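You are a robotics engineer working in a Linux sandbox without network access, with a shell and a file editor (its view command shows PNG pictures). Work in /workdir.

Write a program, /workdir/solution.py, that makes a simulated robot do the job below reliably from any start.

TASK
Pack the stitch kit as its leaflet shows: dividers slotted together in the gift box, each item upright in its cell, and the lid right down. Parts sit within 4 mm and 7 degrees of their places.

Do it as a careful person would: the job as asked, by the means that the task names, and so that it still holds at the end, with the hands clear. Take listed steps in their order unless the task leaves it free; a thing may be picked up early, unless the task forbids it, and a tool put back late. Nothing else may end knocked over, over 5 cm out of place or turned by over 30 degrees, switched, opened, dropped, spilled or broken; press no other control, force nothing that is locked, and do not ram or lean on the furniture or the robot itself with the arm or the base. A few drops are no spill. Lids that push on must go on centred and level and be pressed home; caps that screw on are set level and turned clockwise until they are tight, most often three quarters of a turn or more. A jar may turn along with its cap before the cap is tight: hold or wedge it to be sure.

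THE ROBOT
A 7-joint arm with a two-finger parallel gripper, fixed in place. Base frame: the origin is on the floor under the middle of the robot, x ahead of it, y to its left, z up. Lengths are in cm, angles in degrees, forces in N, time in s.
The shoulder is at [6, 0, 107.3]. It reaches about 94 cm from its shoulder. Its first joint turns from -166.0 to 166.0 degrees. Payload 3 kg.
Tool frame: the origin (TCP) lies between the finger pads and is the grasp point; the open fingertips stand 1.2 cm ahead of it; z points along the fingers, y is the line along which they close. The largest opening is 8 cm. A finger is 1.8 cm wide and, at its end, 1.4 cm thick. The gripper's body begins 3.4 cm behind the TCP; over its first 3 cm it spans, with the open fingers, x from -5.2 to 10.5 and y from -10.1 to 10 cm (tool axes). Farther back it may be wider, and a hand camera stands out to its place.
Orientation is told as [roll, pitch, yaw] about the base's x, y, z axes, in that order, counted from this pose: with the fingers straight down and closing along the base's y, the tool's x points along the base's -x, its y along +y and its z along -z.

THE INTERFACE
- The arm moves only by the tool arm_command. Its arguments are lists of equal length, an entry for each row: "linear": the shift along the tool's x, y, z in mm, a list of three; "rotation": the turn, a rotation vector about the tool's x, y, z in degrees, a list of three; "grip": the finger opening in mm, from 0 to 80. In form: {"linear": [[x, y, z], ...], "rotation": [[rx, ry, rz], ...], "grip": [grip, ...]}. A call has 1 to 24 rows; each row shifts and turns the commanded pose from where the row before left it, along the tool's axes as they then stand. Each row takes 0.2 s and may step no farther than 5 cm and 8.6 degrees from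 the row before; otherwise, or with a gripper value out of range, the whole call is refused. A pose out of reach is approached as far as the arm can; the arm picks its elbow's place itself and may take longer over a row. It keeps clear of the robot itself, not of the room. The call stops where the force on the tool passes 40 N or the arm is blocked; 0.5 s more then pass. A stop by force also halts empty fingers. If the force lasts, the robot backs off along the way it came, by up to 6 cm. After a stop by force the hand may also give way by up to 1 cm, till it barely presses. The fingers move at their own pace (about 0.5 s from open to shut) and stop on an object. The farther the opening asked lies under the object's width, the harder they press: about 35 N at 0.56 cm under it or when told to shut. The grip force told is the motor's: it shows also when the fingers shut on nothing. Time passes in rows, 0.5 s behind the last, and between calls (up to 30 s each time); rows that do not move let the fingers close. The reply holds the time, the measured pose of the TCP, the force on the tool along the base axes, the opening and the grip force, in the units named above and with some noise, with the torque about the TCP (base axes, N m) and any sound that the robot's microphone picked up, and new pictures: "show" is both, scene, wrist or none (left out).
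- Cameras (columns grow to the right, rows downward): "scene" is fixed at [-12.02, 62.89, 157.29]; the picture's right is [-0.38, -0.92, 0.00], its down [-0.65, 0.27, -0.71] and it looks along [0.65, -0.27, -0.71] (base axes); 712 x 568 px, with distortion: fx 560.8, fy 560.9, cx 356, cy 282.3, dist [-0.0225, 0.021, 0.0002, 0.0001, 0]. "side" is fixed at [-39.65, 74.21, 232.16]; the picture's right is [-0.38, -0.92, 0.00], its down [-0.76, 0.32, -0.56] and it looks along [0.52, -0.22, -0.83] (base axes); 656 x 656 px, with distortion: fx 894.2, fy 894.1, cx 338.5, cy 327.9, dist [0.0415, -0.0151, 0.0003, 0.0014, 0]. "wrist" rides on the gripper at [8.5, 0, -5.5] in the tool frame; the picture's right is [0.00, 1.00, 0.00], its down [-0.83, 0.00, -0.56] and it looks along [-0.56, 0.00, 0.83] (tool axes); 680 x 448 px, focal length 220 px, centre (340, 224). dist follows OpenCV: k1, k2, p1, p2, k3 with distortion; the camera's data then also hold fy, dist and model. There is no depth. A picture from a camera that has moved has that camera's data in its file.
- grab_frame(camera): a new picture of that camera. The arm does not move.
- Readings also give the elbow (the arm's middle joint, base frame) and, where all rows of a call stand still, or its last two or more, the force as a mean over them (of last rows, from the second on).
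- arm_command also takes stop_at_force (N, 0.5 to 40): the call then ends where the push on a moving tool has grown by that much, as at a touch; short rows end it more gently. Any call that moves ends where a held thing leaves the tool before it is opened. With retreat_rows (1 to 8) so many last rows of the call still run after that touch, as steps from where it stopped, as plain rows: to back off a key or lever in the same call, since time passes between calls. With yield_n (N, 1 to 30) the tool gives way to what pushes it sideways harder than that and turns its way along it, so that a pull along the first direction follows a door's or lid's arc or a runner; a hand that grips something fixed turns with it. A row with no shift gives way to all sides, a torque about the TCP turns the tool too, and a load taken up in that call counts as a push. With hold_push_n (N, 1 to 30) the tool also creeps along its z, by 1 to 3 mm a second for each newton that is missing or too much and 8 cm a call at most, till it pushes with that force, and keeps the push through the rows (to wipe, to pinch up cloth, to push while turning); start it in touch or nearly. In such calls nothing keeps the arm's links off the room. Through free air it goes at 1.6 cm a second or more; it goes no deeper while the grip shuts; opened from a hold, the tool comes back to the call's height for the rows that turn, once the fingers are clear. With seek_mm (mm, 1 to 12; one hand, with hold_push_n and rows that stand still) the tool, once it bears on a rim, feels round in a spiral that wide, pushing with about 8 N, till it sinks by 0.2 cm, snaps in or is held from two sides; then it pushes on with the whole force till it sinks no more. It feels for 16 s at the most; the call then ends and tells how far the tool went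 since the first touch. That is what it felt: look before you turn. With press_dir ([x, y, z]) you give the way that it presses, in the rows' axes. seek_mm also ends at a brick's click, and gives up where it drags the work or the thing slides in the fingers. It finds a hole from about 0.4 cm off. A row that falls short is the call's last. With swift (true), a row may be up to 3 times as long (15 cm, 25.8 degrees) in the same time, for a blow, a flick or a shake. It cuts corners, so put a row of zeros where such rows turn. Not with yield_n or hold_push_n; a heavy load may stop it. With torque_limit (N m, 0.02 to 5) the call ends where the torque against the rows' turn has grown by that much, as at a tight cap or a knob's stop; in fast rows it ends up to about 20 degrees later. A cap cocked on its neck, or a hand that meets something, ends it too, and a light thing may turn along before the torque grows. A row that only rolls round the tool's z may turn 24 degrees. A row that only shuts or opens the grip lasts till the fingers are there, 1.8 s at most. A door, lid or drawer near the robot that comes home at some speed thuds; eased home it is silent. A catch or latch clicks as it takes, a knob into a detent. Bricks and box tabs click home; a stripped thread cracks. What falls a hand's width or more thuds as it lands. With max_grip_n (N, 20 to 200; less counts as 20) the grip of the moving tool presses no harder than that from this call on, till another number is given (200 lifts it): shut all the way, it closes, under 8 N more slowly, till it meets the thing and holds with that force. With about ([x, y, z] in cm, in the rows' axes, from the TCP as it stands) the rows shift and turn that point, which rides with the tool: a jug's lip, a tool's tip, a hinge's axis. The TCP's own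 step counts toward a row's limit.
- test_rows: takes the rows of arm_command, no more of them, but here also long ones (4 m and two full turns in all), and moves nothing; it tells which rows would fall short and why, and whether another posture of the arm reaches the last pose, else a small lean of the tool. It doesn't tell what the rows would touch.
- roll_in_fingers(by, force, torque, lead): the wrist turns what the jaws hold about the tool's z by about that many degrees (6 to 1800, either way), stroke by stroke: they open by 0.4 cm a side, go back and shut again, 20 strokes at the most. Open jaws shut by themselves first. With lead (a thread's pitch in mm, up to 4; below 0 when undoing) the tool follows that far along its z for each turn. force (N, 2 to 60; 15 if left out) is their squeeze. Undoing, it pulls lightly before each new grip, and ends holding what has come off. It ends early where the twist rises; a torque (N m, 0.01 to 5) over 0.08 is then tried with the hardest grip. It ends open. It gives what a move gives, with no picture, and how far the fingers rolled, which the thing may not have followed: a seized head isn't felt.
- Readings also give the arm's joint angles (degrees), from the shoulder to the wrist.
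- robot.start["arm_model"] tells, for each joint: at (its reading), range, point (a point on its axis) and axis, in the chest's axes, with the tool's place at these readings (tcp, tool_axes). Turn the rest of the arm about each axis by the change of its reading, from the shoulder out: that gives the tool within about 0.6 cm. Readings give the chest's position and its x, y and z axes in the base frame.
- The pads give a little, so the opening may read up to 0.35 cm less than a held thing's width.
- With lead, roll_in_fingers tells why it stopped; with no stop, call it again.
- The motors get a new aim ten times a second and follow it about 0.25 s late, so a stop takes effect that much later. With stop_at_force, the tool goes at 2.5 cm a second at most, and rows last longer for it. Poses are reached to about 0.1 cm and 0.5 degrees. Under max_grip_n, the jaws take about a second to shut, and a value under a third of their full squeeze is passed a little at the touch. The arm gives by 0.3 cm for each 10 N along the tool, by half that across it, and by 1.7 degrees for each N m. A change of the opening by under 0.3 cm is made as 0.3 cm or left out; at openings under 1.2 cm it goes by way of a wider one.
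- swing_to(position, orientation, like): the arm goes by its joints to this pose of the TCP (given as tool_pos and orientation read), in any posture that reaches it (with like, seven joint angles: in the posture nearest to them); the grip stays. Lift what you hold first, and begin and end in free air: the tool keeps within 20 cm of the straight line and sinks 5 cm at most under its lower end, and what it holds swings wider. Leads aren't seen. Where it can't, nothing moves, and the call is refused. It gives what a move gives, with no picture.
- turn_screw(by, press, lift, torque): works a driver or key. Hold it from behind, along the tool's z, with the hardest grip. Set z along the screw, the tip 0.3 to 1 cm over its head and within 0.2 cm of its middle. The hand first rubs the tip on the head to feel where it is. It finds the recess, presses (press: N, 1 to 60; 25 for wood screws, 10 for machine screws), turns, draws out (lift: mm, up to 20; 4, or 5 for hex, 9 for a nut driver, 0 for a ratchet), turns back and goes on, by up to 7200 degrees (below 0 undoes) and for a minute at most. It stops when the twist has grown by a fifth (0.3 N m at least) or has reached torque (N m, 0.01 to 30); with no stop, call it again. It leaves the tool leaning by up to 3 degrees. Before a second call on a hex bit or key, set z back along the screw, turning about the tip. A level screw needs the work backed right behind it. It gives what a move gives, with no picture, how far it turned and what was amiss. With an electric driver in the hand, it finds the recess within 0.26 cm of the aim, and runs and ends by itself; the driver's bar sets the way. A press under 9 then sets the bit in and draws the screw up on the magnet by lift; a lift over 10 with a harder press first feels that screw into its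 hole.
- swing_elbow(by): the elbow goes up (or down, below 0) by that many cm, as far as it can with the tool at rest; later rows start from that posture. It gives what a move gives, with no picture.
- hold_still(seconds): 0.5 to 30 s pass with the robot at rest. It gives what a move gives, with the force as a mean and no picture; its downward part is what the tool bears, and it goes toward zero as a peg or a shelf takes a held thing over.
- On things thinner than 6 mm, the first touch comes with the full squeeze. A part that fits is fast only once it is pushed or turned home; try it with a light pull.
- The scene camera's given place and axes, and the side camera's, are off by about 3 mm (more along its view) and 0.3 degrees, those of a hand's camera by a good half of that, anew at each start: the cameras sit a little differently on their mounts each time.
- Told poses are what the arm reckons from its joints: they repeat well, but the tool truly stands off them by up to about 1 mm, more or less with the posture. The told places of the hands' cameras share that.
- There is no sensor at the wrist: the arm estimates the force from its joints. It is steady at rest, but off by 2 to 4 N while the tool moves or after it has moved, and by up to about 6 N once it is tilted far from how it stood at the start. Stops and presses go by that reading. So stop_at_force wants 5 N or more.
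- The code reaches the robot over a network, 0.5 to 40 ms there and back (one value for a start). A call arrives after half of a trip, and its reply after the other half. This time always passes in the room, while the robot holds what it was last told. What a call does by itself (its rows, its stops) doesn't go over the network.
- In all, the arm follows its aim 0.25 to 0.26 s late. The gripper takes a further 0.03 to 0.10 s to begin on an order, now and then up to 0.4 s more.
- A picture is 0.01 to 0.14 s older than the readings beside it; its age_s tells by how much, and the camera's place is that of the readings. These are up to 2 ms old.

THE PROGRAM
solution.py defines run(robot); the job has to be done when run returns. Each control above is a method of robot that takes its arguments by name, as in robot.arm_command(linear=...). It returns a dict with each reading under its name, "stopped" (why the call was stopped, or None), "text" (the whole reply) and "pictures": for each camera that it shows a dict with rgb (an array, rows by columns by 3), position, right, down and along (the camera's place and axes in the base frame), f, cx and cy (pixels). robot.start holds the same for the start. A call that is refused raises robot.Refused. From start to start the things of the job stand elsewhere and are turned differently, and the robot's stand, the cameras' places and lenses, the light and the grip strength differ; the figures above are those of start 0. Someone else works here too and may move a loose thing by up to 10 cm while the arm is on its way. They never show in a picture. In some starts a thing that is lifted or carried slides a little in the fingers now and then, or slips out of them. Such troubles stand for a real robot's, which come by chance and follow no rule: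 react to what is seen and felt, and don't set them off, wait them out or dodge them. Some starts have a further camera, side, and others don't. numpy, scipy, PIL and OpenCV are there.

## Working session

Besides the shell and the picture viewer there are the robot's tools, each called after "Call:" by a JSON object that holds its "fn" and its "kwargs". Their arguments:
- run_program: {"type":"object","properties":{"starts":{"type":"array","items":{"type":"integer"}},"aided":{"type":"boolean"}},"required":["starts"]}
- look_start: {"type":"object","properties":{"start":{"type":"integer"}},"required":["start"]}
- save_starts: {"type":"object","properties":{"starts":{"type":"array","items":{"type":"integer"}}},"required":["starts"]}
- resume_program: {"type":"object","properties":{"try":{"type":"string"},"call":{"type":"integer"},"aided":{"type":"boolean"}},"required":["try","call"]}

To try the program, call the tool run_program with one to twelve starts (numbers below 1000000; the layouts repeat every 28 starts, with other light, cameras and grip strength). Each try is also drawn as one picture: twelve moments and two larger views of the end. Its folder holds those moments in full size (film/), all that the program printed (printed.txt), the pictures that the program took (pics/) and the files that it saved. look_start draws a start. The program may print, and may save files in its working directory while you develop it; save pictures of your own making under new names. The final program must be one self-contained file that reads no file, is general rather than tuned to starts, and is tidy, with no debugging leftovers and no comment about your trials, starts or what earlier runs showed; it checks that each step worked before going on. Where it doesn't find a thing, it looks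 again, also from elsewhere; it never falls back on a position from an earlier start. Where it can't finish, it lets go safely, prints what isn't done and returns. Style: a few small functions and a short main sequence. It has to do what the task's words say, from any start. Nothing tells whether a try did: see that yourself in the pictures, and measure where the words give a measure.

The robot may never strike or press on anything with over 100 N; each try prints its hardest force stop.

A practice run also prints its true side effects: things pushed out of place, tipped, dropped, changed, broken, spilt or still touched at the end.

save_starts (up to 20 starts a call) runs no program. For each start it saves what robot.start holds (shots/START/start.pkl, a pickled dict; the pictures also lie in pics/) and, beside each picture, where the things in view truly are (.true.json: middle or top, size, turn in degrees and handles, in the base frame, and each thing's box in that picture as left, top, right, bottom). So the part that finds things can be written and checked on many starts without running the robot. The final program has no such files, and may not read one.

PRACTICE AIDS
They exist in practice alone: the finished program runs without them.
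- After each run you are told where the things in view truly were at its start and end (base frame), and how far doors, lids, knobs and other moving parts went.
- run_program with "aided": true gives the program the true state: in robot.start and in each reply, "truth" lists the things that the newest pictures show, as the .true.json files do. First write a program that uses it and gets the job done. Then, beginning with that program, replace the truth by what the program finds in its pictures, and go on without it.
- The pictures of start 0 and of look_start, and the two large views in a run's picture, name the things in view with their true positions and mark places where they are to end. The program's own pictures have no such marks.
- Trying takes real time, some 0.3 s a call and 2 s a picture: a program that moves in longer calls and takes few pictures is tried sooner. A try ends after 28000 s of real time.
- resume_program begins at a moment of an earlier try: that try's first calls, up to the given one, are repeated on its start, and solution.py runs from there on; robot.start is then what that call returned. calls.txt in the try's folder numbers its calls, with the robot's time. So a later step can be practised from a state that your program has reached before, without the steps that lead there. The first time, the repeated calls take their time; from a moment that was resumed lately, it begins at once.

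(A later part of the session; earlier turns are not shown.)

```bash
cd /workdir && ls && wc -l src/*.py && cat src/10_geom.py src/20_parts.py
```

```text
arm0.py
cov.py
dev_tail.py
devlog.py
edit.py
exp1.py
exp2.py
final.py
geo.py
held.py
m1.pkl
m1.py
m2.pkl
m2.py
m3.py
m4.py
m5.py
mk.sh
mont.py
moves.py
off.py
old
pics
runs
sh.py
shots
solution.py
src
start0
summ.py
t1.py
t10.py
t11.py
t12.py
t13.py
t14.py
t15.py
t16.py
t17.py
t18.py
t19.py
t2.py
t20.py
t3.py
t4.py
t5.py
t6.py
t7.py
t8.py
t8m.py
t9.py
tb.py
v
vis0.py
x1.py
x_div.py
x_flat.py
x_lid.py
x_tip.py
xp.sh
   96 src/10_geom.py
  249 src/20_parts.py
  232 src/30_view.py
  178 src/40_bench.py
  140 src/50_arm.py
  221 src/60_moves.py
  362 src/70_job.py
 1478 total
"""Pack the stitch kit: dividers into the gift box, each item into its cell, then the lid.

Lengths are in cm and angles in degrees. A pose is a 4 x 4 matrix in the base frame.
Things are found by their colours and measured by fitting their edges in the wrist camera.
"""
import copy
import itertools
from typing import NamedTuple

import cv2
import numpy as np
from numpy.linalg import inv, norm
from scipy.spatial.transform import Rotation

X, Y, Z = np.eye(3)


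# ---------------------------------------------------------------- geometry

def shift(x=0.0, y=0.0, z=0.0):
    pose = np.eye(4)
    pose[:3, 3] = x, y, z
    return pose


def turn(axis, angle=1.0):
    """A turn about the origin by the rotation vector axis * angle."""
    pose = np.eye(4)
    pose[:3, :3] = Rotation.from_rotvec(np.multiply(axis, angle), degrees=True).as_matrix()
    return pose


def spot(pose):
    return pose[..., :3, 3]


def apply(pose, points):
    return points @ np.swapaxes(pose[..., :3, :3], -1, -2) + pose[..., None, :3, 3]


def local(pose, point):
    """A point of the base frame in the frame of the pose."""
    return (point - spot(pose)) @ pose[:3, :3]


def unit(vector):
    return vector / (norm(vector, axis=-1, keepdims=True) + 1e-12)


def heading(vector):
    return np.degrees(np.arctan2(vector[1], vector[0]))


def angle_between(a, b):
    return np.degrees(np.arccos(np.clip(unit(a) @ unit(b), -1, 1)))


def swing(a, b):
    """The shortest turn that takes direction a to direction b."""
    axis = np.cross(a, b)
    return turn(unit(axis) if norm(axis) > 1e-9 else X, angle_between(a, b))


def rotation_vector(pose):
    return Rotation.from_matrix(pose[:3, :3]).as_rotvec(degrees=True)


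def corners(x, y, z):
    return np.array(list(itertools.product(x, y, z)), float)


def span(low, high, spacing):
    return np.linspace(low, high, int(np.ceil((high - low) / spacing)) + 1)


def tilt_of(pose):
    return angle_between(pose[:3, 2], Z)


def placed(points, turns):
    """Each of the turns at each of the points."""
    poses = np.tile(turns, (len(points), 1, 1, 1))
    poses[..., :3, 3] += points[:, None]
    return poses.reshape(-1, 4, 4)


def solid_distance(points, half):
    """Signed distance to a block with three half sizes, or to a cylinder with radius and half height."""
    if len(half) == 2:
        points = np.stack([norm(points[..., :2], axis=-1), points[..., 2]], axis=-1)
    beyond = np.abs(points) - half
    return norm(np.maximum(beyond, 0), axis=-1) + np.minimum(beyond.max(-1), 0)


def yaws(step, stop=180):
    return np.array([turn(Z, yaw) for yaw in range(0, stop, step)])


# ---------------------------------------------------------------- the parts and their shapes

GREENER, REDDER, BRIGHTER, ANY = np.array([(-1, 1, 0), (1, 0, -1), (0.25, 0.25, 0.25), (0, 0, 0)])
SIDES = [(k, side * (X, Y)[k], (Y, X)[k]) for k in (0, 1) for side in (-1, 1)]


def line(start, end, tint=ANY, outward=Z, spacing=0.4):
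    """Samples of an edge: rows of point, direction, the tint that ends there, and the side towards which it ends."""
    start, end = np.array(start, float), np.array(end, float)
    count = max(3, int(norm(end - start) / spacing))
    points = start + np.outer((np.arange(count) + 0.5) / count, end - start)
    return np.stack(np.broadcast_arrays(points, unit(end - start), tint, outward), axis=1)


def side_of(half, k, out, along, height=0):
    """The ends of one of the SIDES of a rectangle."""
    middle, run = half[k] * out + height * Z, half[1 - k] * along
    return middle - run, middle + run


def patch(points, normal=Z):
    """Samples of a surface: rows of point and normal. One without a normal shows from all sides."""
    return np.stack(np.broadcast_arrays(points, normal), axis=1)


def border(half, height, spacing, facing=0):
    """Surface samples round a rectangle that face up (0), outward (1) or inward (-1)."""
    return np.concatenate([patch(line(*side_of(half, k, out, along, height), spacing=spacing)[:, 0],
                                 facing * out if facing else Z) for k, out, along in SIDES])


class Part:
    """A thing at a pose.

    skin: pairs of colour and surface samples; solids: pairs of offset and half sizes;
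    alike: the turns that leave it looking the same; lying: its tilt when it has fallen over.
    """
    name, pose, colour, skin, solids, alike, lying = "", None, "", [], [], yaws(180, 360), 90

    def distance(self, points):
        return np.min([solid_distance(local(self.pose @ offset, points), half) for offset, half in self.solids], axis=0)

    def hulls(self):
        """Points round each of the solids, in the part's own frame."""
        return [apply(offset, corners(*np.outer(half, (-1, 1)))) for offset, half in self.solids]


class Pads(Part):
    """The black finger pads in the tool frame; the wrist camera is calibrated on them."""

    def __init__(self, opening):
        self.half = opening / 2

    def edges(self, _eye):
        back, front, top, tip = -0.82, 0.89, -0.65, 0.83
        runs = [((back, 0.25, top), (back, 0.8, top)), ((front, 0.3, tip), (front, 0.75, tip)),
                ((-0.65, 0.79, top), (0.65, 0.79, top)), ((front, 0.915, -0.5), (front, 0.905, 0.7))]
        return np.concatenate([line(*((np.array(run) + self.half * Y) * (1, s, 1)), spacing=0.1)
                               for run in runs for s in (-1, 1)])


class Mat(Part):
    """The work mat, with the origin in the middle of its top, and the table under it."""
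    name, half, thickness = "mat", np.array([40.0, 17.0]), 0.9
    skin = [("not wood", np.vstack([border(half - 0.3, 0, 3), border(half - 1.2, 0, 3)])),
            ("wood", np.vstack([border(half + 1, -thickness, 3), border(half + 1.6, -thickness, 3)]))]
    solids = [(shift(z=-5), (*half, 5)), (shift(z=-5 - thickness), (200, 200, 5))]

    def edges(self, eye):
        return np.concatenate([line(*side_of(self.half, k, out, along, -self.thickness * (eye @ out > self.half[k])),
                                    GREENER, out, 0.7) for k, out, along in SIDES])

    def inset(self, points):
        """How far inside its edge the points lie."""
        return (self.half - np.abs(local(self.pose, points)[..., :2])).min(-1)

    def sides(self):
        """Left, right, front and back: a frame in the middle of the edge, with y inward, and half its length."""
        return [(self.pose @ shift(*self.half[k] * out) @ turn(Z, heading(out) + 90), self.half[1 - k]) for k, out, _ in SIDES]


class Leaflet(Part):
    """Origin in the middle of its foot; it leans back towards y."""
    name, lean = "leaflet", turn(X, -29)
    pictures = corners((-16, -14, -11, -4, -2, 2, 4, 8.5, 11, 16, 19), [0], (3.3, 6.6))
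    margins = np.vstack([corners(span(-20, 20, 4), [0], [0.5]), corners((-20.5, -19, -7.5, 20.7), [0], (2, 5, 8))])
    skin = [("teal", patch(apply(lean, pictures), -lean[:3, 1])), ("white", patch(apply(lean, margins), -lean[:3, 1])),
            ("wood", patch(corners(span(-20, 20, 4), [-0.8], [0])))]
    solids = [(lean @ shift(0, 4, 12), (22, 4.7, 19.5))]


class Box(Part):
    """Origin in the middle of the rim; x runs along it and y away from the wall with the sticker."""
    name, outer, inner, height, depth = "gift box", (10.9, 5.65), (10.6, 5.35), 4.6, 4.2
    skin = [("teal", np.vstack([border(outer, -0.7, 2, 1), border(outer, -3.5, 2, 1), border(inner, -0.7, 2, -1)])),
            ("not teal", np.vstack([patch(corners(span(-7, 7, 2), (-2, 0, 2), [-3])), border((12, 6.8), -0.5, 3)]))]
    solids = [(shift(-10.75, 0, -2.3), (0.15, 5.65, 2.3)), (shift(10.75, 0, -2.3), (0.15, 5.65, 2.3)),
              (shift(0, -5.5, -2.3), (10.9, 0.15, 2.3)), (shift(0, 5.5, -2.3), (10.9, 0.15, 2.3))]

    def edges(self, eye):
        edges = []
        for k, out, along in SIDES:
            inner, outer = (side_of(half, k, out, along) for half in (self.inner, self.outer))
            if eye @ out > self.outer[k] + 1:
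                edges += [line(*inner, spacing=0.6), line(*outer, BRIGHTER, out - Z, 0.6)]
            elif eye @ out > self.inner[k] + 0.15:
                edges.append(line(*inner, GREENER, Z - out))
            else:
                edges += [line(*outer, GREENER + 0.3 * BRIGHTER, Z + out, 0.6), line(*inner, BRIGHTER, -out - Z, 0.6)]
        return np.concatenate(edges)


class Lid(Part):
    """Origin in the middle of its top, under the knot of the bow."""
    name, outer, height, thickness, seat = "lid", (11.35, 6.1), 1.9, 2.16, shift(z=0.28)
    skin = [("teal", patch(corners((-10.5, -7, -2.5, 2.5, 7, 10.5), (-5.3, -2.8, 2.8, 5.3), [0]))),
            ("ribbon", patch(corners((-10.5, -9, -7.5, 7.5, 9, 10.5), [0], [0]))),
            ("ribbon", patch(corners([0], (-5.3, -4.5, -3.7, 3.7, 4.5, 5.3), [0])))]
    solids = [(shift(z=-0.95), (*outer, 0.95)), (shift(z=0.85), (4.5, 1.1, 0.85))]

    def edges(self, eye):
        edges = []
        for k, out, along in SIDES:
            if eye @ out < self.outer[k]:
                edges.append(line(*side_of(self.outer, k, out, along), GREENER, out + Z))
            end = self.outer[k] * out
            edges += [line(0.5 * end + 0.8 * side, end + 0.8 * side, GREENER, -side, 0.25) for side in (-along, along)]
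        return np.concatenate(edges)


class Divider(Part):
    """Origin in its middle, x along it; slots are open at the top (mouth 1) or the bottom (-1)."""
    thickness = 0.3

    def __init__(self, name, half_length, slots, mouth, seat):
        self.name, self.half_length, self.seat = name, half_length, shift(z=1.5 - Box.depth) @ seat
        notch = [(-0.35, 1.5), (-0.19, 1.2), (-0.19, 0), (0.19, 0), (0.19, 1.2), (0.35, 1.5)]
        slotted = [(-half_length, 1.3), (0.15 - half_length, 1.5), *((s + x, z) for s in slots for x, z in notch),
                   (half_length - 0.15, 1.5), (half_length, 1.3)]
        self.outline = np.insert(mouth * np.array([*slotted, (half_length, -1.5), (-half_length, -1.5)]), 1, 0, axis=1)
        self.solids = [(np.eye(4), (half_length, 0.15, 1.5))]
        self.skin = []
        for end in (-1, 1):
            along, beyond = end * span(0.5, half_length - 0.3, 0.8), end * (half_length + np.array([0.5, 0.8, 1.1]))
            faces = [patch(corners(along, [0.15 * side], (-0.5, 0.8)), side * Y) for side in (-1, 1)]
            self.skin += [("brown", np.vstack(faces)), ("not brown", patch(corners(beyond, [0], (0.5, 1.4)), 0 * Z))]

    def edges(self, eye):
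        starts, ends = self.outline, np.roll(self.outline, -1, 0)
        normals = unit(np.cross(ends - starts, Y))
        facing = ((eye - starts) * normals).sum(1) > 0
        edges = []
        for i, (start, end) in enumerate(zip(starts, ends)):
            tint = REDDER + min(normals[i, 2], 0) * BRIGHTER
            edges += [line(start + s * 0.15 * Y, end + s * 0.15 * Y, tint, normals[i] + s * Y)
                      for s in (-1, 1) if (s * eye[1] > 0.15) != facing[i]]
            if facing[i] != facing[i - 1]:
                edges.append(line(start - 0.1 * Y, start + 0.1 * Y, REDDER, normals[i] + normals[i - 1]))
        return np.concatenate(edges)


class Stand(Part):
    """The blocks between which a divider stands at first; it has the pose of that divider."""
    name = "stand"

    def __init__(self, divider):
        self.pose = divider.pose
        self.solids = [(shift(side * (divider.half_length - 1.65), 0, -1), (0.95, 1.15, 0.5)) for side in (-1, 1)]


class Item(Part):
    """A round item about its z axis: a profile of (radius, height) from top to bottom, and its bands' colours."""

    def __init__(self, name, profile, colours, cell, raised=0.0):
        self.name, self.profile, self.colours = name, np.array(profile, float), colours
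        self.radius, self.half_height = self.profile.max(0)
        self.thickness, self.solids = 2 * self.radius, [(np.eye(4), (self.radius, self.half_height))]
        self.seat = shift(4.3 * cell[0], 2.75 * cell[1], self.half_height + raised - Box.depth)
        self.normals = unit(np.diff(self.profile, axis=0)[:, ::-1] * (-1, 1))
        self.lying = 90 + np.degrees(np.arcsin(self.normals[-2, 1])).clip(0)
        self.alike = np.array([turn(X, flip) for flip in ((0, 180) if colours[0] == colours[-1] == "black" else [0])])
        bands = {}
        for upper, lower, normal, colour in zip(self.profile, self.profile[1:], self.normals, colours):
            count = int(norm(lower - upper) / 0.9 + 0.6)
            for share in (np.arange(count) + 0.5) / max(count, 1):
                radius, height = upper + share * (lower - upper)
                points, radial = self.ring(radius, height, int(4 + 6 * radius))
                bands.setdefault(colour, []).append(patch(points, normal[0] * radial + normal[1] * Z))
        self.skin = [(colour, np.concatenate(rings)) for colour, rings in bands.items()]
        self.colour = min(bands, key=lambda colour: colour in ("pale", "cream"))
        if self.colour == "steel":    # it mirrors its surroundings, so it shows by its rim alone
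            rim, middle = (patch(self.ring(radius, self.half_height, 16)[0]) for radius in (self.radius, 0.8))
            self.skin += [("edge", rim), ("not edge", middle), ("not yellow", middle)]

    @staticmethod
    def ring(radius, height, count):
        angles = np.arange(count) * 2 * np.pi / count
        radial = np.transpose([np.cos(angles), np.sin(angles), 0 * angles])
        return radius * radial + height * Z, radial

    def hulls(self):
        return [np.concatenate([self.ring(radius, height, 12)[0] for radius, height in self.profile[1:-1]])]

    def resting(self, tilt):
        """The pose in which it touches the ground at the origin's height when tilted about y."""
        lean = turn(Y, tilt)
        return shift(z=-apply(lean, self.hulls()[0])[:, 2].min()) @ lean

    def edges(self, eye):
        edges = []
        for i in range(1, len(self.colours)):
            points, radial = self.ring(*self.profile[i], int(8 + 20 * self.profile[i, 0]))
            above, below = (((eye - points) * (r * radial + z * Z)).sum(1) > 0 for r, z in self.normals[i - 1:i + 1])
            shown = above | below if self.colours[i - 1] != self.colours[i] else above != below
            edges.append(np.stack([points, np.cross(Z, radial), 0 * points, radial], axis=1)[shown])
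        for upper, lower, (r, z) in zip(self.profile, self.profile[1:], self.normals):
            cosine = (r * upper[0] + z * (upper[1] - eye[2])) / (r * norm(eye[:2]) + 1e-9)
            if abs(cosine) < 1 and upper[1] - lower[1] > 0.4:
                for side in (-1, 1):
                    angle = np.arctan2(eye[1], eye[0]) + side * np.arccos(cosine)
                    radial = np.array([np.cos(angle), np.sin(angle), 0])
                    edges.append(line(*(r * radial + z * Z for r, z in (upper, lower)), spacing=0.25))
        return np.concatenate(edges)


def spool(colour, cell):
    top, end = [(0, 1.9), (0.28, 1.9), (0.95, 1.9), (1.39, 1.9), (1.39, 1.62)], ["black", colour, "cream", "cream"]
    return Item(colour + " spool", top + [(r, -z) for r, z in top[::-1]], end + [colour] + end[::-1], cell)


def kit_dividers():
    return [Divider("long divider", 10.5, (-6.45, -2.15, 2.15, 6.45), 1, np.eye(4)),
            *(Divider("short divider", 5.25, [0], -1, shift(x) @ turn(Z, 90)) for x in (-2.15, 2.15, -6.45, 6.45))]


def kit_items():
    """The items in the leaflet's order. A cell is (column, row): the row by the sticker is -1, the other 1."""
    tin = [(1.65, 0.83), (1.65, -0.85), (0, -0.85)]
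    return [*(spool(colour, (2 - i, 1)) for i, colour in enumerate(("purple", "blue", "green", "yellow", "red"))),
            Item("pin tin", [(0, 0.85), *tin], ["steel"] * 3, (-1, -1)),
            Item("tape measure", [(0, 0.85), (0.71, 0.85), (1.72, 0.82), (1.72, -0.82), (0, -0.85)],
                 ["pale", "orange", "orange", "orange"], (1, -1)),
            Item("thimble", [(0, 1.1), (0.5, 1.1), (0.78, 0.6), (0.92, -1.1), (0, -1.1)], ["brass"] * 4, (0, -1)),
            Item("bead pot", [(0, 1.85), (1.5, 1.85), (1.5, 1.0), (1.45, -1.85), (0, -1.85)],
                 ["pale", "pale", "pink", "pink"], (-2, -1)),
            spool("black", (2, -1)),
            Item("white tin", [(0, 0.85), (1.17, 0.85), *tin], ["yellow", "pale", "pale", "pale"], (-1, -1), 1.7)]
```

```bash
cd /workdir && cat src/30_view.py src/40_bench.py
```

```text
# ---------------------------------------------------------------- pictures: colours and edges

# hue, its tolerance, least and most saturation, least and most brightness
COLOURS = {"red": (0, 5, 0.65, 1, 0.15, 1), "orange": (26, 12, 0.48, 1, 0.35, 1), "brown": (33, 9, 0.5, 1, 0.15, 1),
           "wood": (26, 12, 0.16, 0.45, 0.4, 1), "brass": (44, 14, 0.4, 1, 0.12, 1),
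           "yellow": (50, 12, 0.45, 1, 0.3, 1), "green": (116, 16, 0.27, 1, 0.12, 1),
           "teal": (168, 32, 0.14, 0.55, 0.12, 1), "blue": (223, 10, 0.45, 1, 0.12, 1),
           "purple": (278, 20, 0.33, 1, 0.12, 1), "pink": (338, 13, 0.3, 0.72, 0.25, 1),
           "black": (0, 180, 0, 1, 0, 0.25), "white": (0, 180, 0, 0.15, 0.75, 1), "cream": (0, 180, 0, 0.6, 0.2, 1),
           "pale": (0, 180, 0, 0.2, 0.35, 1), "steel": (0, 180, 0, 0.35, 0, 1), "ribbon": (332, 22, 0.2, 0.8, 0.25, 1)}


class View:
    """One picture with the place of its camera. free tells for each pixel how far the sight is unobstructed."""

    def __init__(self, picture, camera=None, gains=None):
        self.rgb = np.asarray(picture["rgb"], np.float32)
        self.camera = told_camera(picture) if camera is None else camera
        self.eye = spot(self.camera)
        self.focal = np.array([picture["f"], picture.get("fy", picture["f"])])
        self.centre = np.array([picture["cx"], picture["cy"]]) - 0.5
        self.radial = picture.get("dist", (0, 0))[:2]
        self.free = np.zeros(self.rgb.shape[:2], np.float32)
        self.free[2:-2, 2:-2] = 300
        self.balance(grey_gains(self.palest()) if gains is None else gains)

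    def project(self, points):
        ahead = local(self.camera, points)
        flat = ahead[..., :2] / np.maximum(ahead[..., 2:], 0.01)
        if any(self.radial):
            square = np.minimum((flat ** 2).sum(-1, keepdims=True), 1)
            flat = flat * (1 + square * (self.radial[0] + square * self.radial[1]))
        return flat * self.focal + self.centre

    def shows(self, points):
        """The pixels of some points, and whether the points are in plain sight."""
        pixels = self.project(points)
        return pixels, sample(self.free, pixels) > norm(points - self.eye, axis=-1) + 0.1

    def covered(self, points, margin):
        """The rows and columns of the pixels that a convex thing covers."""
        mask, points = np.zeros(self.free.shape, np.uint8), points[local(self.camera, points)[:, 2] > 0.1]
        if len(points):
            hull = cv2.convexHull(np.clip(self.project(points), -5000, 5000).round().astype(np.int32))
            cv2.polylines(cv2.fillConvexPoly(mask, hull, 1), [hull], True, 1, 2 * margin)
        return np.nonzero(mask)

    def without(self, parts):
        """The same picture, with what lies on or behind some parts left out."""
        view = copy.copy(self)
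        view.free = self.free.copy()
        for part in parts:
            for (offset, half), hull in zip(part.solids, part.hulls()):
                rows, columns = self.covered(apply(part.pose, hull), 1)
                camera, half = inv(part.pose @ offset) @ self.camera, np.array([half[0], *half][-3:])
                rays = np.insert((np.column_stack([columns, rows]) - self.centre) / self.focal, 2, 1, axis=1)
                rays = unit(rays @ camera[:3, :3].T) + 1e-9
                entry = ((-half * np.sign(rays) - spot(camera)) / rays).max(1)
                farthest = norm(apply(part.pose, hull) - self.eye, axis=1).max()
                view.free[rows, columns] = np.minimum(view.free[rows, columns], np.minimum(entry, farthest))
        return view

    def balance(self, gains):
        balanced = np.minimum(cv2.GaussianBlur(self.rgb, (3, 3), 0.6) * np.float32(gains) / 255, 1)
        self.hsv, self.maps = cv2.split(cv2.cvtColor(balanced, cv2.COLOR_RGB2HSV)), {}

    def palest(self):
        """The colours of the palest pixels that are not overexposed."""
        colours = self.rgb[self.rgb.max(2) < 250]
        return colours[colours.min(1) >= np.percentile(colours.min(1), 90)]

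    def colours_at(self, points):
        pixels, seen = self.shows(points)
        return sample(self.rgb, pixels)[seen]

    def colour(self, name):
        """For each pixel, how well it has a colour, from 0 to 1."""
        if name.startswith("not "):
            return 1 - self.colour(name[4:])
        if name == "edge" and name not in self.maps:
            slopes = [cv2.Sobel(self.hsv[2] ** 0.5, -1, *order) for order in ((1, 0), (0, 1))]
            self.maps[name] = cv2.GaussianBlur(np.clip(6 * np.hypot(*slopes) - 0.4, 0, 1), (3, 3), 0)
        if name not in self.maps:
            (hue, saturation, value), (middle, tolerance, *limits) = self.hsv, COLOURS[name]
            if name == "brown":    # card pales in full light
                saturation = saturation + 0.5 * np.maximum(value - 0.7, 0)
            misses = [(np.abs((hue - middle + 180) % 360 - 180) - tolerance) / 80,
                      limits[0] - saturation, saturation - limits[1], limits[2] - value, value - limits[3]]
            self.maps[name] = np.clip(1 - 10 * np.max(misses, axis=0), 0, 1)
        return self.maps[name]


def grey_gains(colours):
    """The gains for red, green and blue that make most of these colours grey."""
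    typical = np.median(colours, axis=0)
    return np.clip(typical.max() / typical, 1, 1.5)


def told_camera(picture):
    camera = shift(*picture["position"])
    axes = np.transpose([picture["right"], picture["down"], picture["along"]])
    camera[:3, :3] = Rotation.from_matrix(axes).as_matrix()
    return camera


def sample(image, pixels):
    """Bilinear values of an image at pixel places; zero outside it."""
    flat = np.clip(pixels, -9, 9999).reshape(-1, 1, 2).astype(np.float32)
    parts = [cv2.remap(image, flat[i:i + 30000], None, cv2.INTER_LINEAR) for i in range(0, len(flat), 30000)]
    return np.concatenate(parts or [[]]).reshape(pixels.shape[:-1] + image.shape[2:])


def coloured(views, colour, points):
    """Those of the points at or beside which a colour shows in most of the pictures that see them."""
    votes = 0
    for view in views:
        pixels, seen = view.shows(points)
        votes = votes + seen * (sample(cv2.dilate(view.colour(colour), np.ones((7, 7))), pixels) - 0.45)
    return points[votes > 0]


def likeness(views, part, poses):
    """How well the pictures' colours bear out each of the poses, from 0 to 1."""
    if len(poses) > 2000:
        return np.concatenate([likeness(views, part, some) for some in np.array_split(poses, 2)])
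    shares = []
    for colour, skin in part.skin:
        points, normals = apply(poses, skin[:, 0]), skin[:, 1] @ np.swapaxes(poses[:, :3, :3], 1, 2)
        weight, match = 0.2, 0.14
        for view in views:
            pixels, seen = view.shows(points)
            facing = np.maximum((unit(view.eye - points) * normals).sum(-1) - 0.1, 0) + (norm(skin[:, 1], axis=1) == 0)
            doubt = 0.15 * facing.sum(1) / len(views)
            weight = weight + (facing * seen).sum(1) + doubt
            match = match + (facing * seen * sample(view.colour(colour), pixels)).sum(1) + 0.25 * doubt
        shares.append(match / weight)
    return np.prod([np.ones(len(poses)), *shares], axis=0) ** (1 / max(len(shares), 1))


def climb(views, part, poses, slack):
    """For each of the poses, that of the best likeness nearby; slack is as for fit."""
    random = np.random.default_rng(0)
    for scale in (1, 0.7, 0.5, 0.3, 0.2):
        steps = np.vstack([np.zeros(6), random.normal(size=(40, 6)) * slack * scale])
        moves = np.tile(np.eye(4), (len(steps), 1, 1))
        moves[:, :3, 3], moves[:, :3, :3] = steps[:, :3], Rotation.from_rotvec(steps[:, 3:], degrees=True).as_matrix()
        scores = likeness(views, part, (poses[:, None] @ moves).reshape(-1, 4, 4)).reshape(len(poses), len(moves))
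        poses = poses @ moves[scores.argmax(1)]
    return poses


def likeliest(views, part, poses, count):
    """The few poses that have the best likeness and are not all alike."""
    scores, chosen = likeness(views, part, poses), []
    while len(chosen) < count and scores.max(initial=0) > 0.3:
        chosen.append(scores.argmax())
        difference = np.abs(poses - poses[chosen[-1]])
        scores[(spot(difference).max(1) < 1) & (difference[:, :3, 2].max(1) < 0.6)] = 0
    return poses[chosen]


def match_edges(view, pose, edges, radius):
    """For each edge sample: the offset to the picture's edge, its weight, and whether it is in view.

    The last result holds the offset's derivatives by a shift and a turn in the part's own axes.
    """
    def at(points):
        return view.project(apply(pose, points))

    points, directions, tints, outward = edges.swapaxes(0, 1)
    pixels, seen = view.shows(apply(pose, points))
    along = unit(at(points + 0.01 * directions) - pixels)
    across = along[:, ::-1] * [-1, 1]
    steps = np.arange(-radius - 1, radius + 1.01, 0.25)
    ray = pixels[:, None] + steps[:, None] * across[:, None]
    profile = sum(sample(view.rgb, ray + k * along[:, None]) for k in (-1, 0, 1)) / 3
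    rise, steps = profile[:, 8:] - profile[:, :-8], steps[4:-4]
    side, tinted = np.sign(((at(points + 0.01 * outward) - pixels) * across).sum(1))[:, None], tints.any(1)
    strength = np.where(tinted[:, None], np.maximum(-side * (rise * tints[:, None]).sum(2), 0), norm(rise, axis=2))
    inner = strength[:, 1:-1]
    peaks = np.where((inner >= strength[:, :-2]) & (inner >= strength[:, 2:]), inner, 0)
    best = np.argmax(np.sqrt(peaks) * np.exp(-0.5 * (steps[1:-1] / radius) ** 2), axis=1)
    peak = peaks[np.arange(len(best)), best]
    crest = np.maximum(strength - 0.7 * peak[:, None], 0) * (np.abs(steps - steps[best + 1, None]) < 1.6)
    offset = crest @ steps / (crest.sum(1) + 1e-9)
    slope = np.transpose([((at(points + 0.001 * axis) - pixels) * across).sum(1) / 0.001 for axis in np.eye(3)])
    weight = np.minimum(peak / np.where(tinted, 16, 28), 1) ** 2 * seen
    return offset, weight, seen, np.hstack([slope, np.radians(np.cross(points, slope))])


def fit(views, part, pose, slack, radii=(6, 4, 3, 2, 2)):
    """Refine a pose till the part's edges lie on the pictures'.

    slack tells how far it may plausibly shift and turn along its own axes.
    Returns a score, which is the share of the edges that were found times the likeness, and the pose.
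    """
    stiffness, moved = 1 / (np.square(slack) + 1e-6), np.zeros(6)
    edges = [part.edges(local(pose, view.eye)) for view in views]
    for radius in radii:
        found = [match_edges(view, pose, some, radius) for view, some in zip(views, edges)]
        offset, weight, seen, slope = (np.concatenate(column) for column in zip(*found))
        step = np.zeros(6)
        for scale in (1.0, 0.5, 0.3, 0.3):
            trust = slope.T * weight / (1 + ((offset - slope @ step) / (scale * radius)) ** 2)
            step = np.linalg.solve(trust @ slope + np.diag(stiffness), trust @ offset - stiffness * moved)
        moved += step
        pose = pose @ shift(*step[:3]) @ turn(step[3:])
    agreement = weight * np.exp(-0.5 * (offset - slope @ step) ** 2)
    share = agreement.sum() / max(seen.sum(), 0.5 * len(seen) / len(views))
    return share * likeness(views, part, pose[None])[0], pose


def best(results, edge=1.0):
    """The best of some pairs of score and pose; the others must beat the first by a factor."""
    first, *others = results
    other = max(others, key=lambda result: result[0], default=first)
    return other if other[0] > edge * first[0] else first


def refit(views, part, pose, slack):
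    """The fit from the pose, or a clearly better one from beside it."""
    nudges = [0.3 * side * axis for axis, free in zip(np.eye(3), slack) if free > 0.3 for side in (-1, 1)]
    return best((fit(views, part, pose @ shift(*nudge), slack) for nudge in [0 * X, *nudges]), 1.06)


def search(views, part, poses, slack):
    """The best score and pose that can be reached from some rough poses."""
    climbed = climb(views, part, likeliest(views, part, poses, 10), slack)
    score, pose = best([(0.0, None), *(fit(views, part, pose, slack) for pose in likeliest(views, part, climbed, 3))])
    return refit(views, part, pose, slack) if score > 0.15 else (score, pose)


# ---------------------------------------------------------------- where the things are

SHOULDER = np.array([6.0, 0.0, 107.3])
FOUND, SURE = 0.27, 0.5    # the scores from which a thing counts as seen, and as surely seen
# how far a pose may be off, along and about a part's own axes
ON_GROUND = np.array([0.5, 0.5, 0.02, 0, 0, 2.5])
UPRIGHT = np.array([0.4, 0.4, 0.02, 0, 0, 0])
LYING = np.array([0.05, 0.4, 0.4, 12, 0, 0])
FLAT = np.array([0.4, 0.03, 0.4, 0, 4, 0])
ASKEW = np.array([0.4, 0.4, 0.4, 8, 8, 4])


class Unfinished(Exception):
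    """A step of the job cannot be done."""


class Bench:
    """The things on the table, as last seen."""

    def __init__(self):
        self.box, self.lid, self.mat, self.leaflet = Box(), Lid(), Mat(), Leaflet()
        self.dividers, self.items = kit_dividers(), kit_items()
        self.parts = [self.lid, *self.dividers, *self.items]
        self.stands, self.packed = [], []

    def things(self, *but):
        things = [self.mat, self.leaflet, self.box, *self.stands, *self.parts]
        return [thing for thing in things if thing.pose is not None and thing not in but]

    def clearance(self, points, *but):
        """The distance of each point from the nearest thing."""
        return np.min([thing.distance(points) for thing in self.things(*but)], axis=0)

    def seat(self, part):
        return self.box.pose @ part.seat

    def update(self, part, pose):
        """Take a part to be at a pose, or at one that is alike and nearer to how it was.

        A spool first seen lying has toppled off the mat, top first. What is packed goes along with the box.
        """
        before = part.pose
        if before is None:
            before = min((side for side, _ in self.mat.sides()), key=lambda side: local(side, spot(pose))[1]) @ turn(X, 90)
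        poses, axis = pose @ part.alike, 2 if isinstance(part, Item) else 0
        part.pose = poses[np.argmax(poses[:, :3, axis] @ before[:3, axis] + 2 * poses[:, 2, 2])]
        if isinstance(part, Item):
            yaw = heading(part.pose[:3, 2] + 1e-4 * self.box.pose[:3, 1])
            part.pose = shift(*spot(pose)) @ turn(Z, yaw) @ turn(Y, tilt_of(part.pose))
        for inside in self.packed if part is self.box else ():
            inside.pose = part.pose @ inv(before) @ inside.pose

    def in_box(self, points, margin=0):
        return (np.abs(local(self.box.pose, points)[..., :2]) - margin < Box.outer).all(-1)

    def ground(self, points):
        """The points, brought down to the table, the mat or the floor of the box."""
        height = self.mat.pose[2, 3] - Mat.thickness * (self.mat.inset(points) < 0)
        return np.column_stack([points[:, :2], np.where(self.in_box(points), self.box.pose[2, 3] - Box.depth, height)])

    def grid(self, spacing, margin=0):
        """Points on the ground over the mat and a margin round it."""
        return self.ground(apply(self.mat.pose, corners(*(span(-h - margin, h + margin, spacing) for h in self.mat.half), [0])))

    def spot_box(self, views, around, reach, heights):
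        """Search round a point for the box, before the height of the table is known."""
        across = span(-reach, reach, 2.5)
        points = around + corners(across, across, heights)
        points = points[(norm(points - SHOULDER, axis=1) < 95) & (points[:, 0] > -20)]
        score, pose = search(views, self.box, placed(points, yaws(15)), (1, 1, 1, 0, 0, 5))
        if score > FOUND:
            self.box.pose = pose if pose[:3, 1] @ (spot(pose) - SHOULDER) > 0 else pose @ turn(Z, 180)
        return score > FOUND

    def spot_furniture(self, views):
        """Find the mat under the box, and the leaflet behind it."""
        slants = np.array([turn(Z, yaw) for yaw in range(-30, 31, 5)])
        poses = self.box.pose @ placed(corners(span(-12, 12, 1.5), span(-12, 12, 1.5), [-Box.height]), slants[2:-2])
        score, self.mat.pose = search(views, self.mat, poses, (0.6, 0.6, 0, 0, 0, 1.2))
        note("mat", score)
        if score < 0.15:
            raise Unfinished("the mat cannot be seen")
        poses = self.mat.pose @ placed(corners(span(-30, 30, 1.5), span(17, 38, 1), [-Mat.thickness]), slants)
        poses = poses[[likeness(views, self.leaflet, poses).argmax()]]
        self.leaflet.pose = climb(views, self.leaflet, poses, (1, 0.7, 0, 0, 0, 3))[0]

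    def rough_poses(self, views, part):
        """The ways in which a part may rest, the commonest first: poses at which its colour shows, and their slack."""
        square, level = turn(Z, heading(self.mat.pose[:3, 0])), self.mat.pose[2, 3]

        def showing(colour, points, height, turns):
            return placed(coloured(views, colour, points + height * Z), square @ turns)

        if part is self.box:
            points = self.grid(1.5, -2) * (1, 1, 0) + (level + Box.height) * Z
            yield placed(points[norm(points - spot(part.pose), axis=1) < 16], square @ yaws(12)), 1.6 * ON_GROUND
        elif part is self.lid:
            for height, slack in ((0, ON_GROUND), (2, ASKEW), (4, ASKEW)):
                yield showing("ribbon", self.grid(1, 4) * (1, 1, 0), level + Lid.height + height, yaws(10)), slack
        elif isinstance(part, Divider):
            flat = yaws(15, 360) @ turn(X, 90)
            yield showing("brown", self.grid(0.5), 1.5, yaws(15)), ON_GROUND
            yield showing("brown", self.grid(1, 6), 0.15, flat), FLAT
            yield showing("brown", self.grid(1, 6), 1, flat), ASKEW
            yield showing("brown", self.grid(1, 6) * (1, 1, 0), level + 4, flat), ASKEW
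        else:
            band = dict(part.skin)[part.colour][:, 0, 2].mean()
            yield showing(part.colour, self.grid(0.5, 9), part.half_height + band, shift(z=-band)[None]), UPRIGHT
            lying = turn(Y, part.lying)
            yield showing(part.colour, self.grid(0.7, 9), part.resting(part.lying)[2, 3], yaws(30, 360) @ lying), LYING
            leaning = turn(Z, -90) @ part.resting(28)[None]
            yield np.vstack([side @ placed(corners(span(-half, half, 0.5), (-0.4, -0.9), [-Mat.thickness]), leaning)
                             for side, half in self.mat.sides()]), ASKEW
            in_box = self.grid(0.8)[self.in_box(self.grid(0.8))]
            for height, tilt in ((2.8, 30), (4.4, 10), (4.4, 90)):
                yield showing(part.colour, in_box, height, yaws(45, 360) @ turn(Y, tilt)), ASKEW

    def vacant(self, poses, part):
        """Which of the poses are not that of another part of its kind."""
        taken = [spot(other.pose) for other in self.things(part) if type(other) is type(part)]
        return norm(spot(poses)[:, None] - np.reshape(taken, (-1, 3)), axis=2).min(1, initial=9) > 1.2

    def find(self, views, part):
        """Search for a part in all the ways in which it may rest; returns the score and the pose."""
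        found = (0.0, None)
        for poses, slack in self.rough_poses(views, part):
            score, pose = search(views, part, poses[self.vacant(poses, part)], slack)
            if score and self.vacant(pose[None], part)[0]:
                found = best([found, (score * (0.85 if slack is ASKEW else 1), pose)])
            if found[0] > 0.7:
                break
        return found

    def slack(self, part):
        """In which ways a part's pose can be off, as it rests."""
        sunk = apply(part.pose, part.hulls()[0])[:, 2].min() - self.ground(spot(part.pose)[None])[0, 2]
        if part is self.box or abs(sunk) < 0.25 and tilt_of(part.pose) < 0.5:
            return UPRIGHT if isinstance(part, Item) else ON_GROUND
        if abs(sunk) < 0.25 and abs(tilt_of(part.pose) - part.lying) < 0.5:
            return LYING if isinstance(part, Item) else FLAT
        return ASKEW

    def apart(self, views, part):
        """The pictures without the other things; the walls of the box stay as the background of a divider in it."""
        walled = isinstance(part, Divider) and part.pose is not None and self.in_box(spot(part.pose))
        others = [] if part is self.box else self.things(part, self.mat, self.box if walled else None)
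        return [view.without(others) for view in views]

    def confirm(self, views, part):
        """The score and the pose of a part near where it was."""
        return refit(self.apart(views, part), part, part.pose, self.slack(part))

    def follow(self, views, part):
        """Measure a part again, where it was or wherever it has gone; returns whether it was seen."""
        score, pose = self.confirm(views, part)
        note("follow", part.name, score, pv(inv(part.pose) @ pose))
        if score < SURE or part is self.box or tilt_of(pose) > 0.5:
            score, pose = best([(score, pose), self.find(self.apart(views, part), part)], 1.15)
            note("   then", score, pv(inv(part.pose) @ pose))
        seen = score > (FOUND if norm(spot(pose - part.pose)) < 3 else 1.4 * FOUND)
        if seen:
            self.update(part, pose)
        return seen

    def survey(self, views, parts):
        """Search for those of some parts that are not where they were; one that is not seen has no pose."""
        for part in parts:
            if part.pose is not None:
                score, pose = self.confirm(views, part)
                part.pose = pose if score > SURE else None
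        for least in (SURE, FOUND):
            for part in sorted(parts, key=lambda part: part.colour == "steel"):
                score, pose = self.find(self.apart(views, part), part) if part.pose is None else (0, None)
                if score > least:
                    note("found", part.name, score, local(self.box.pose, spot(pose)), tilt_of(pose))
                    self.update(part, pose)
```

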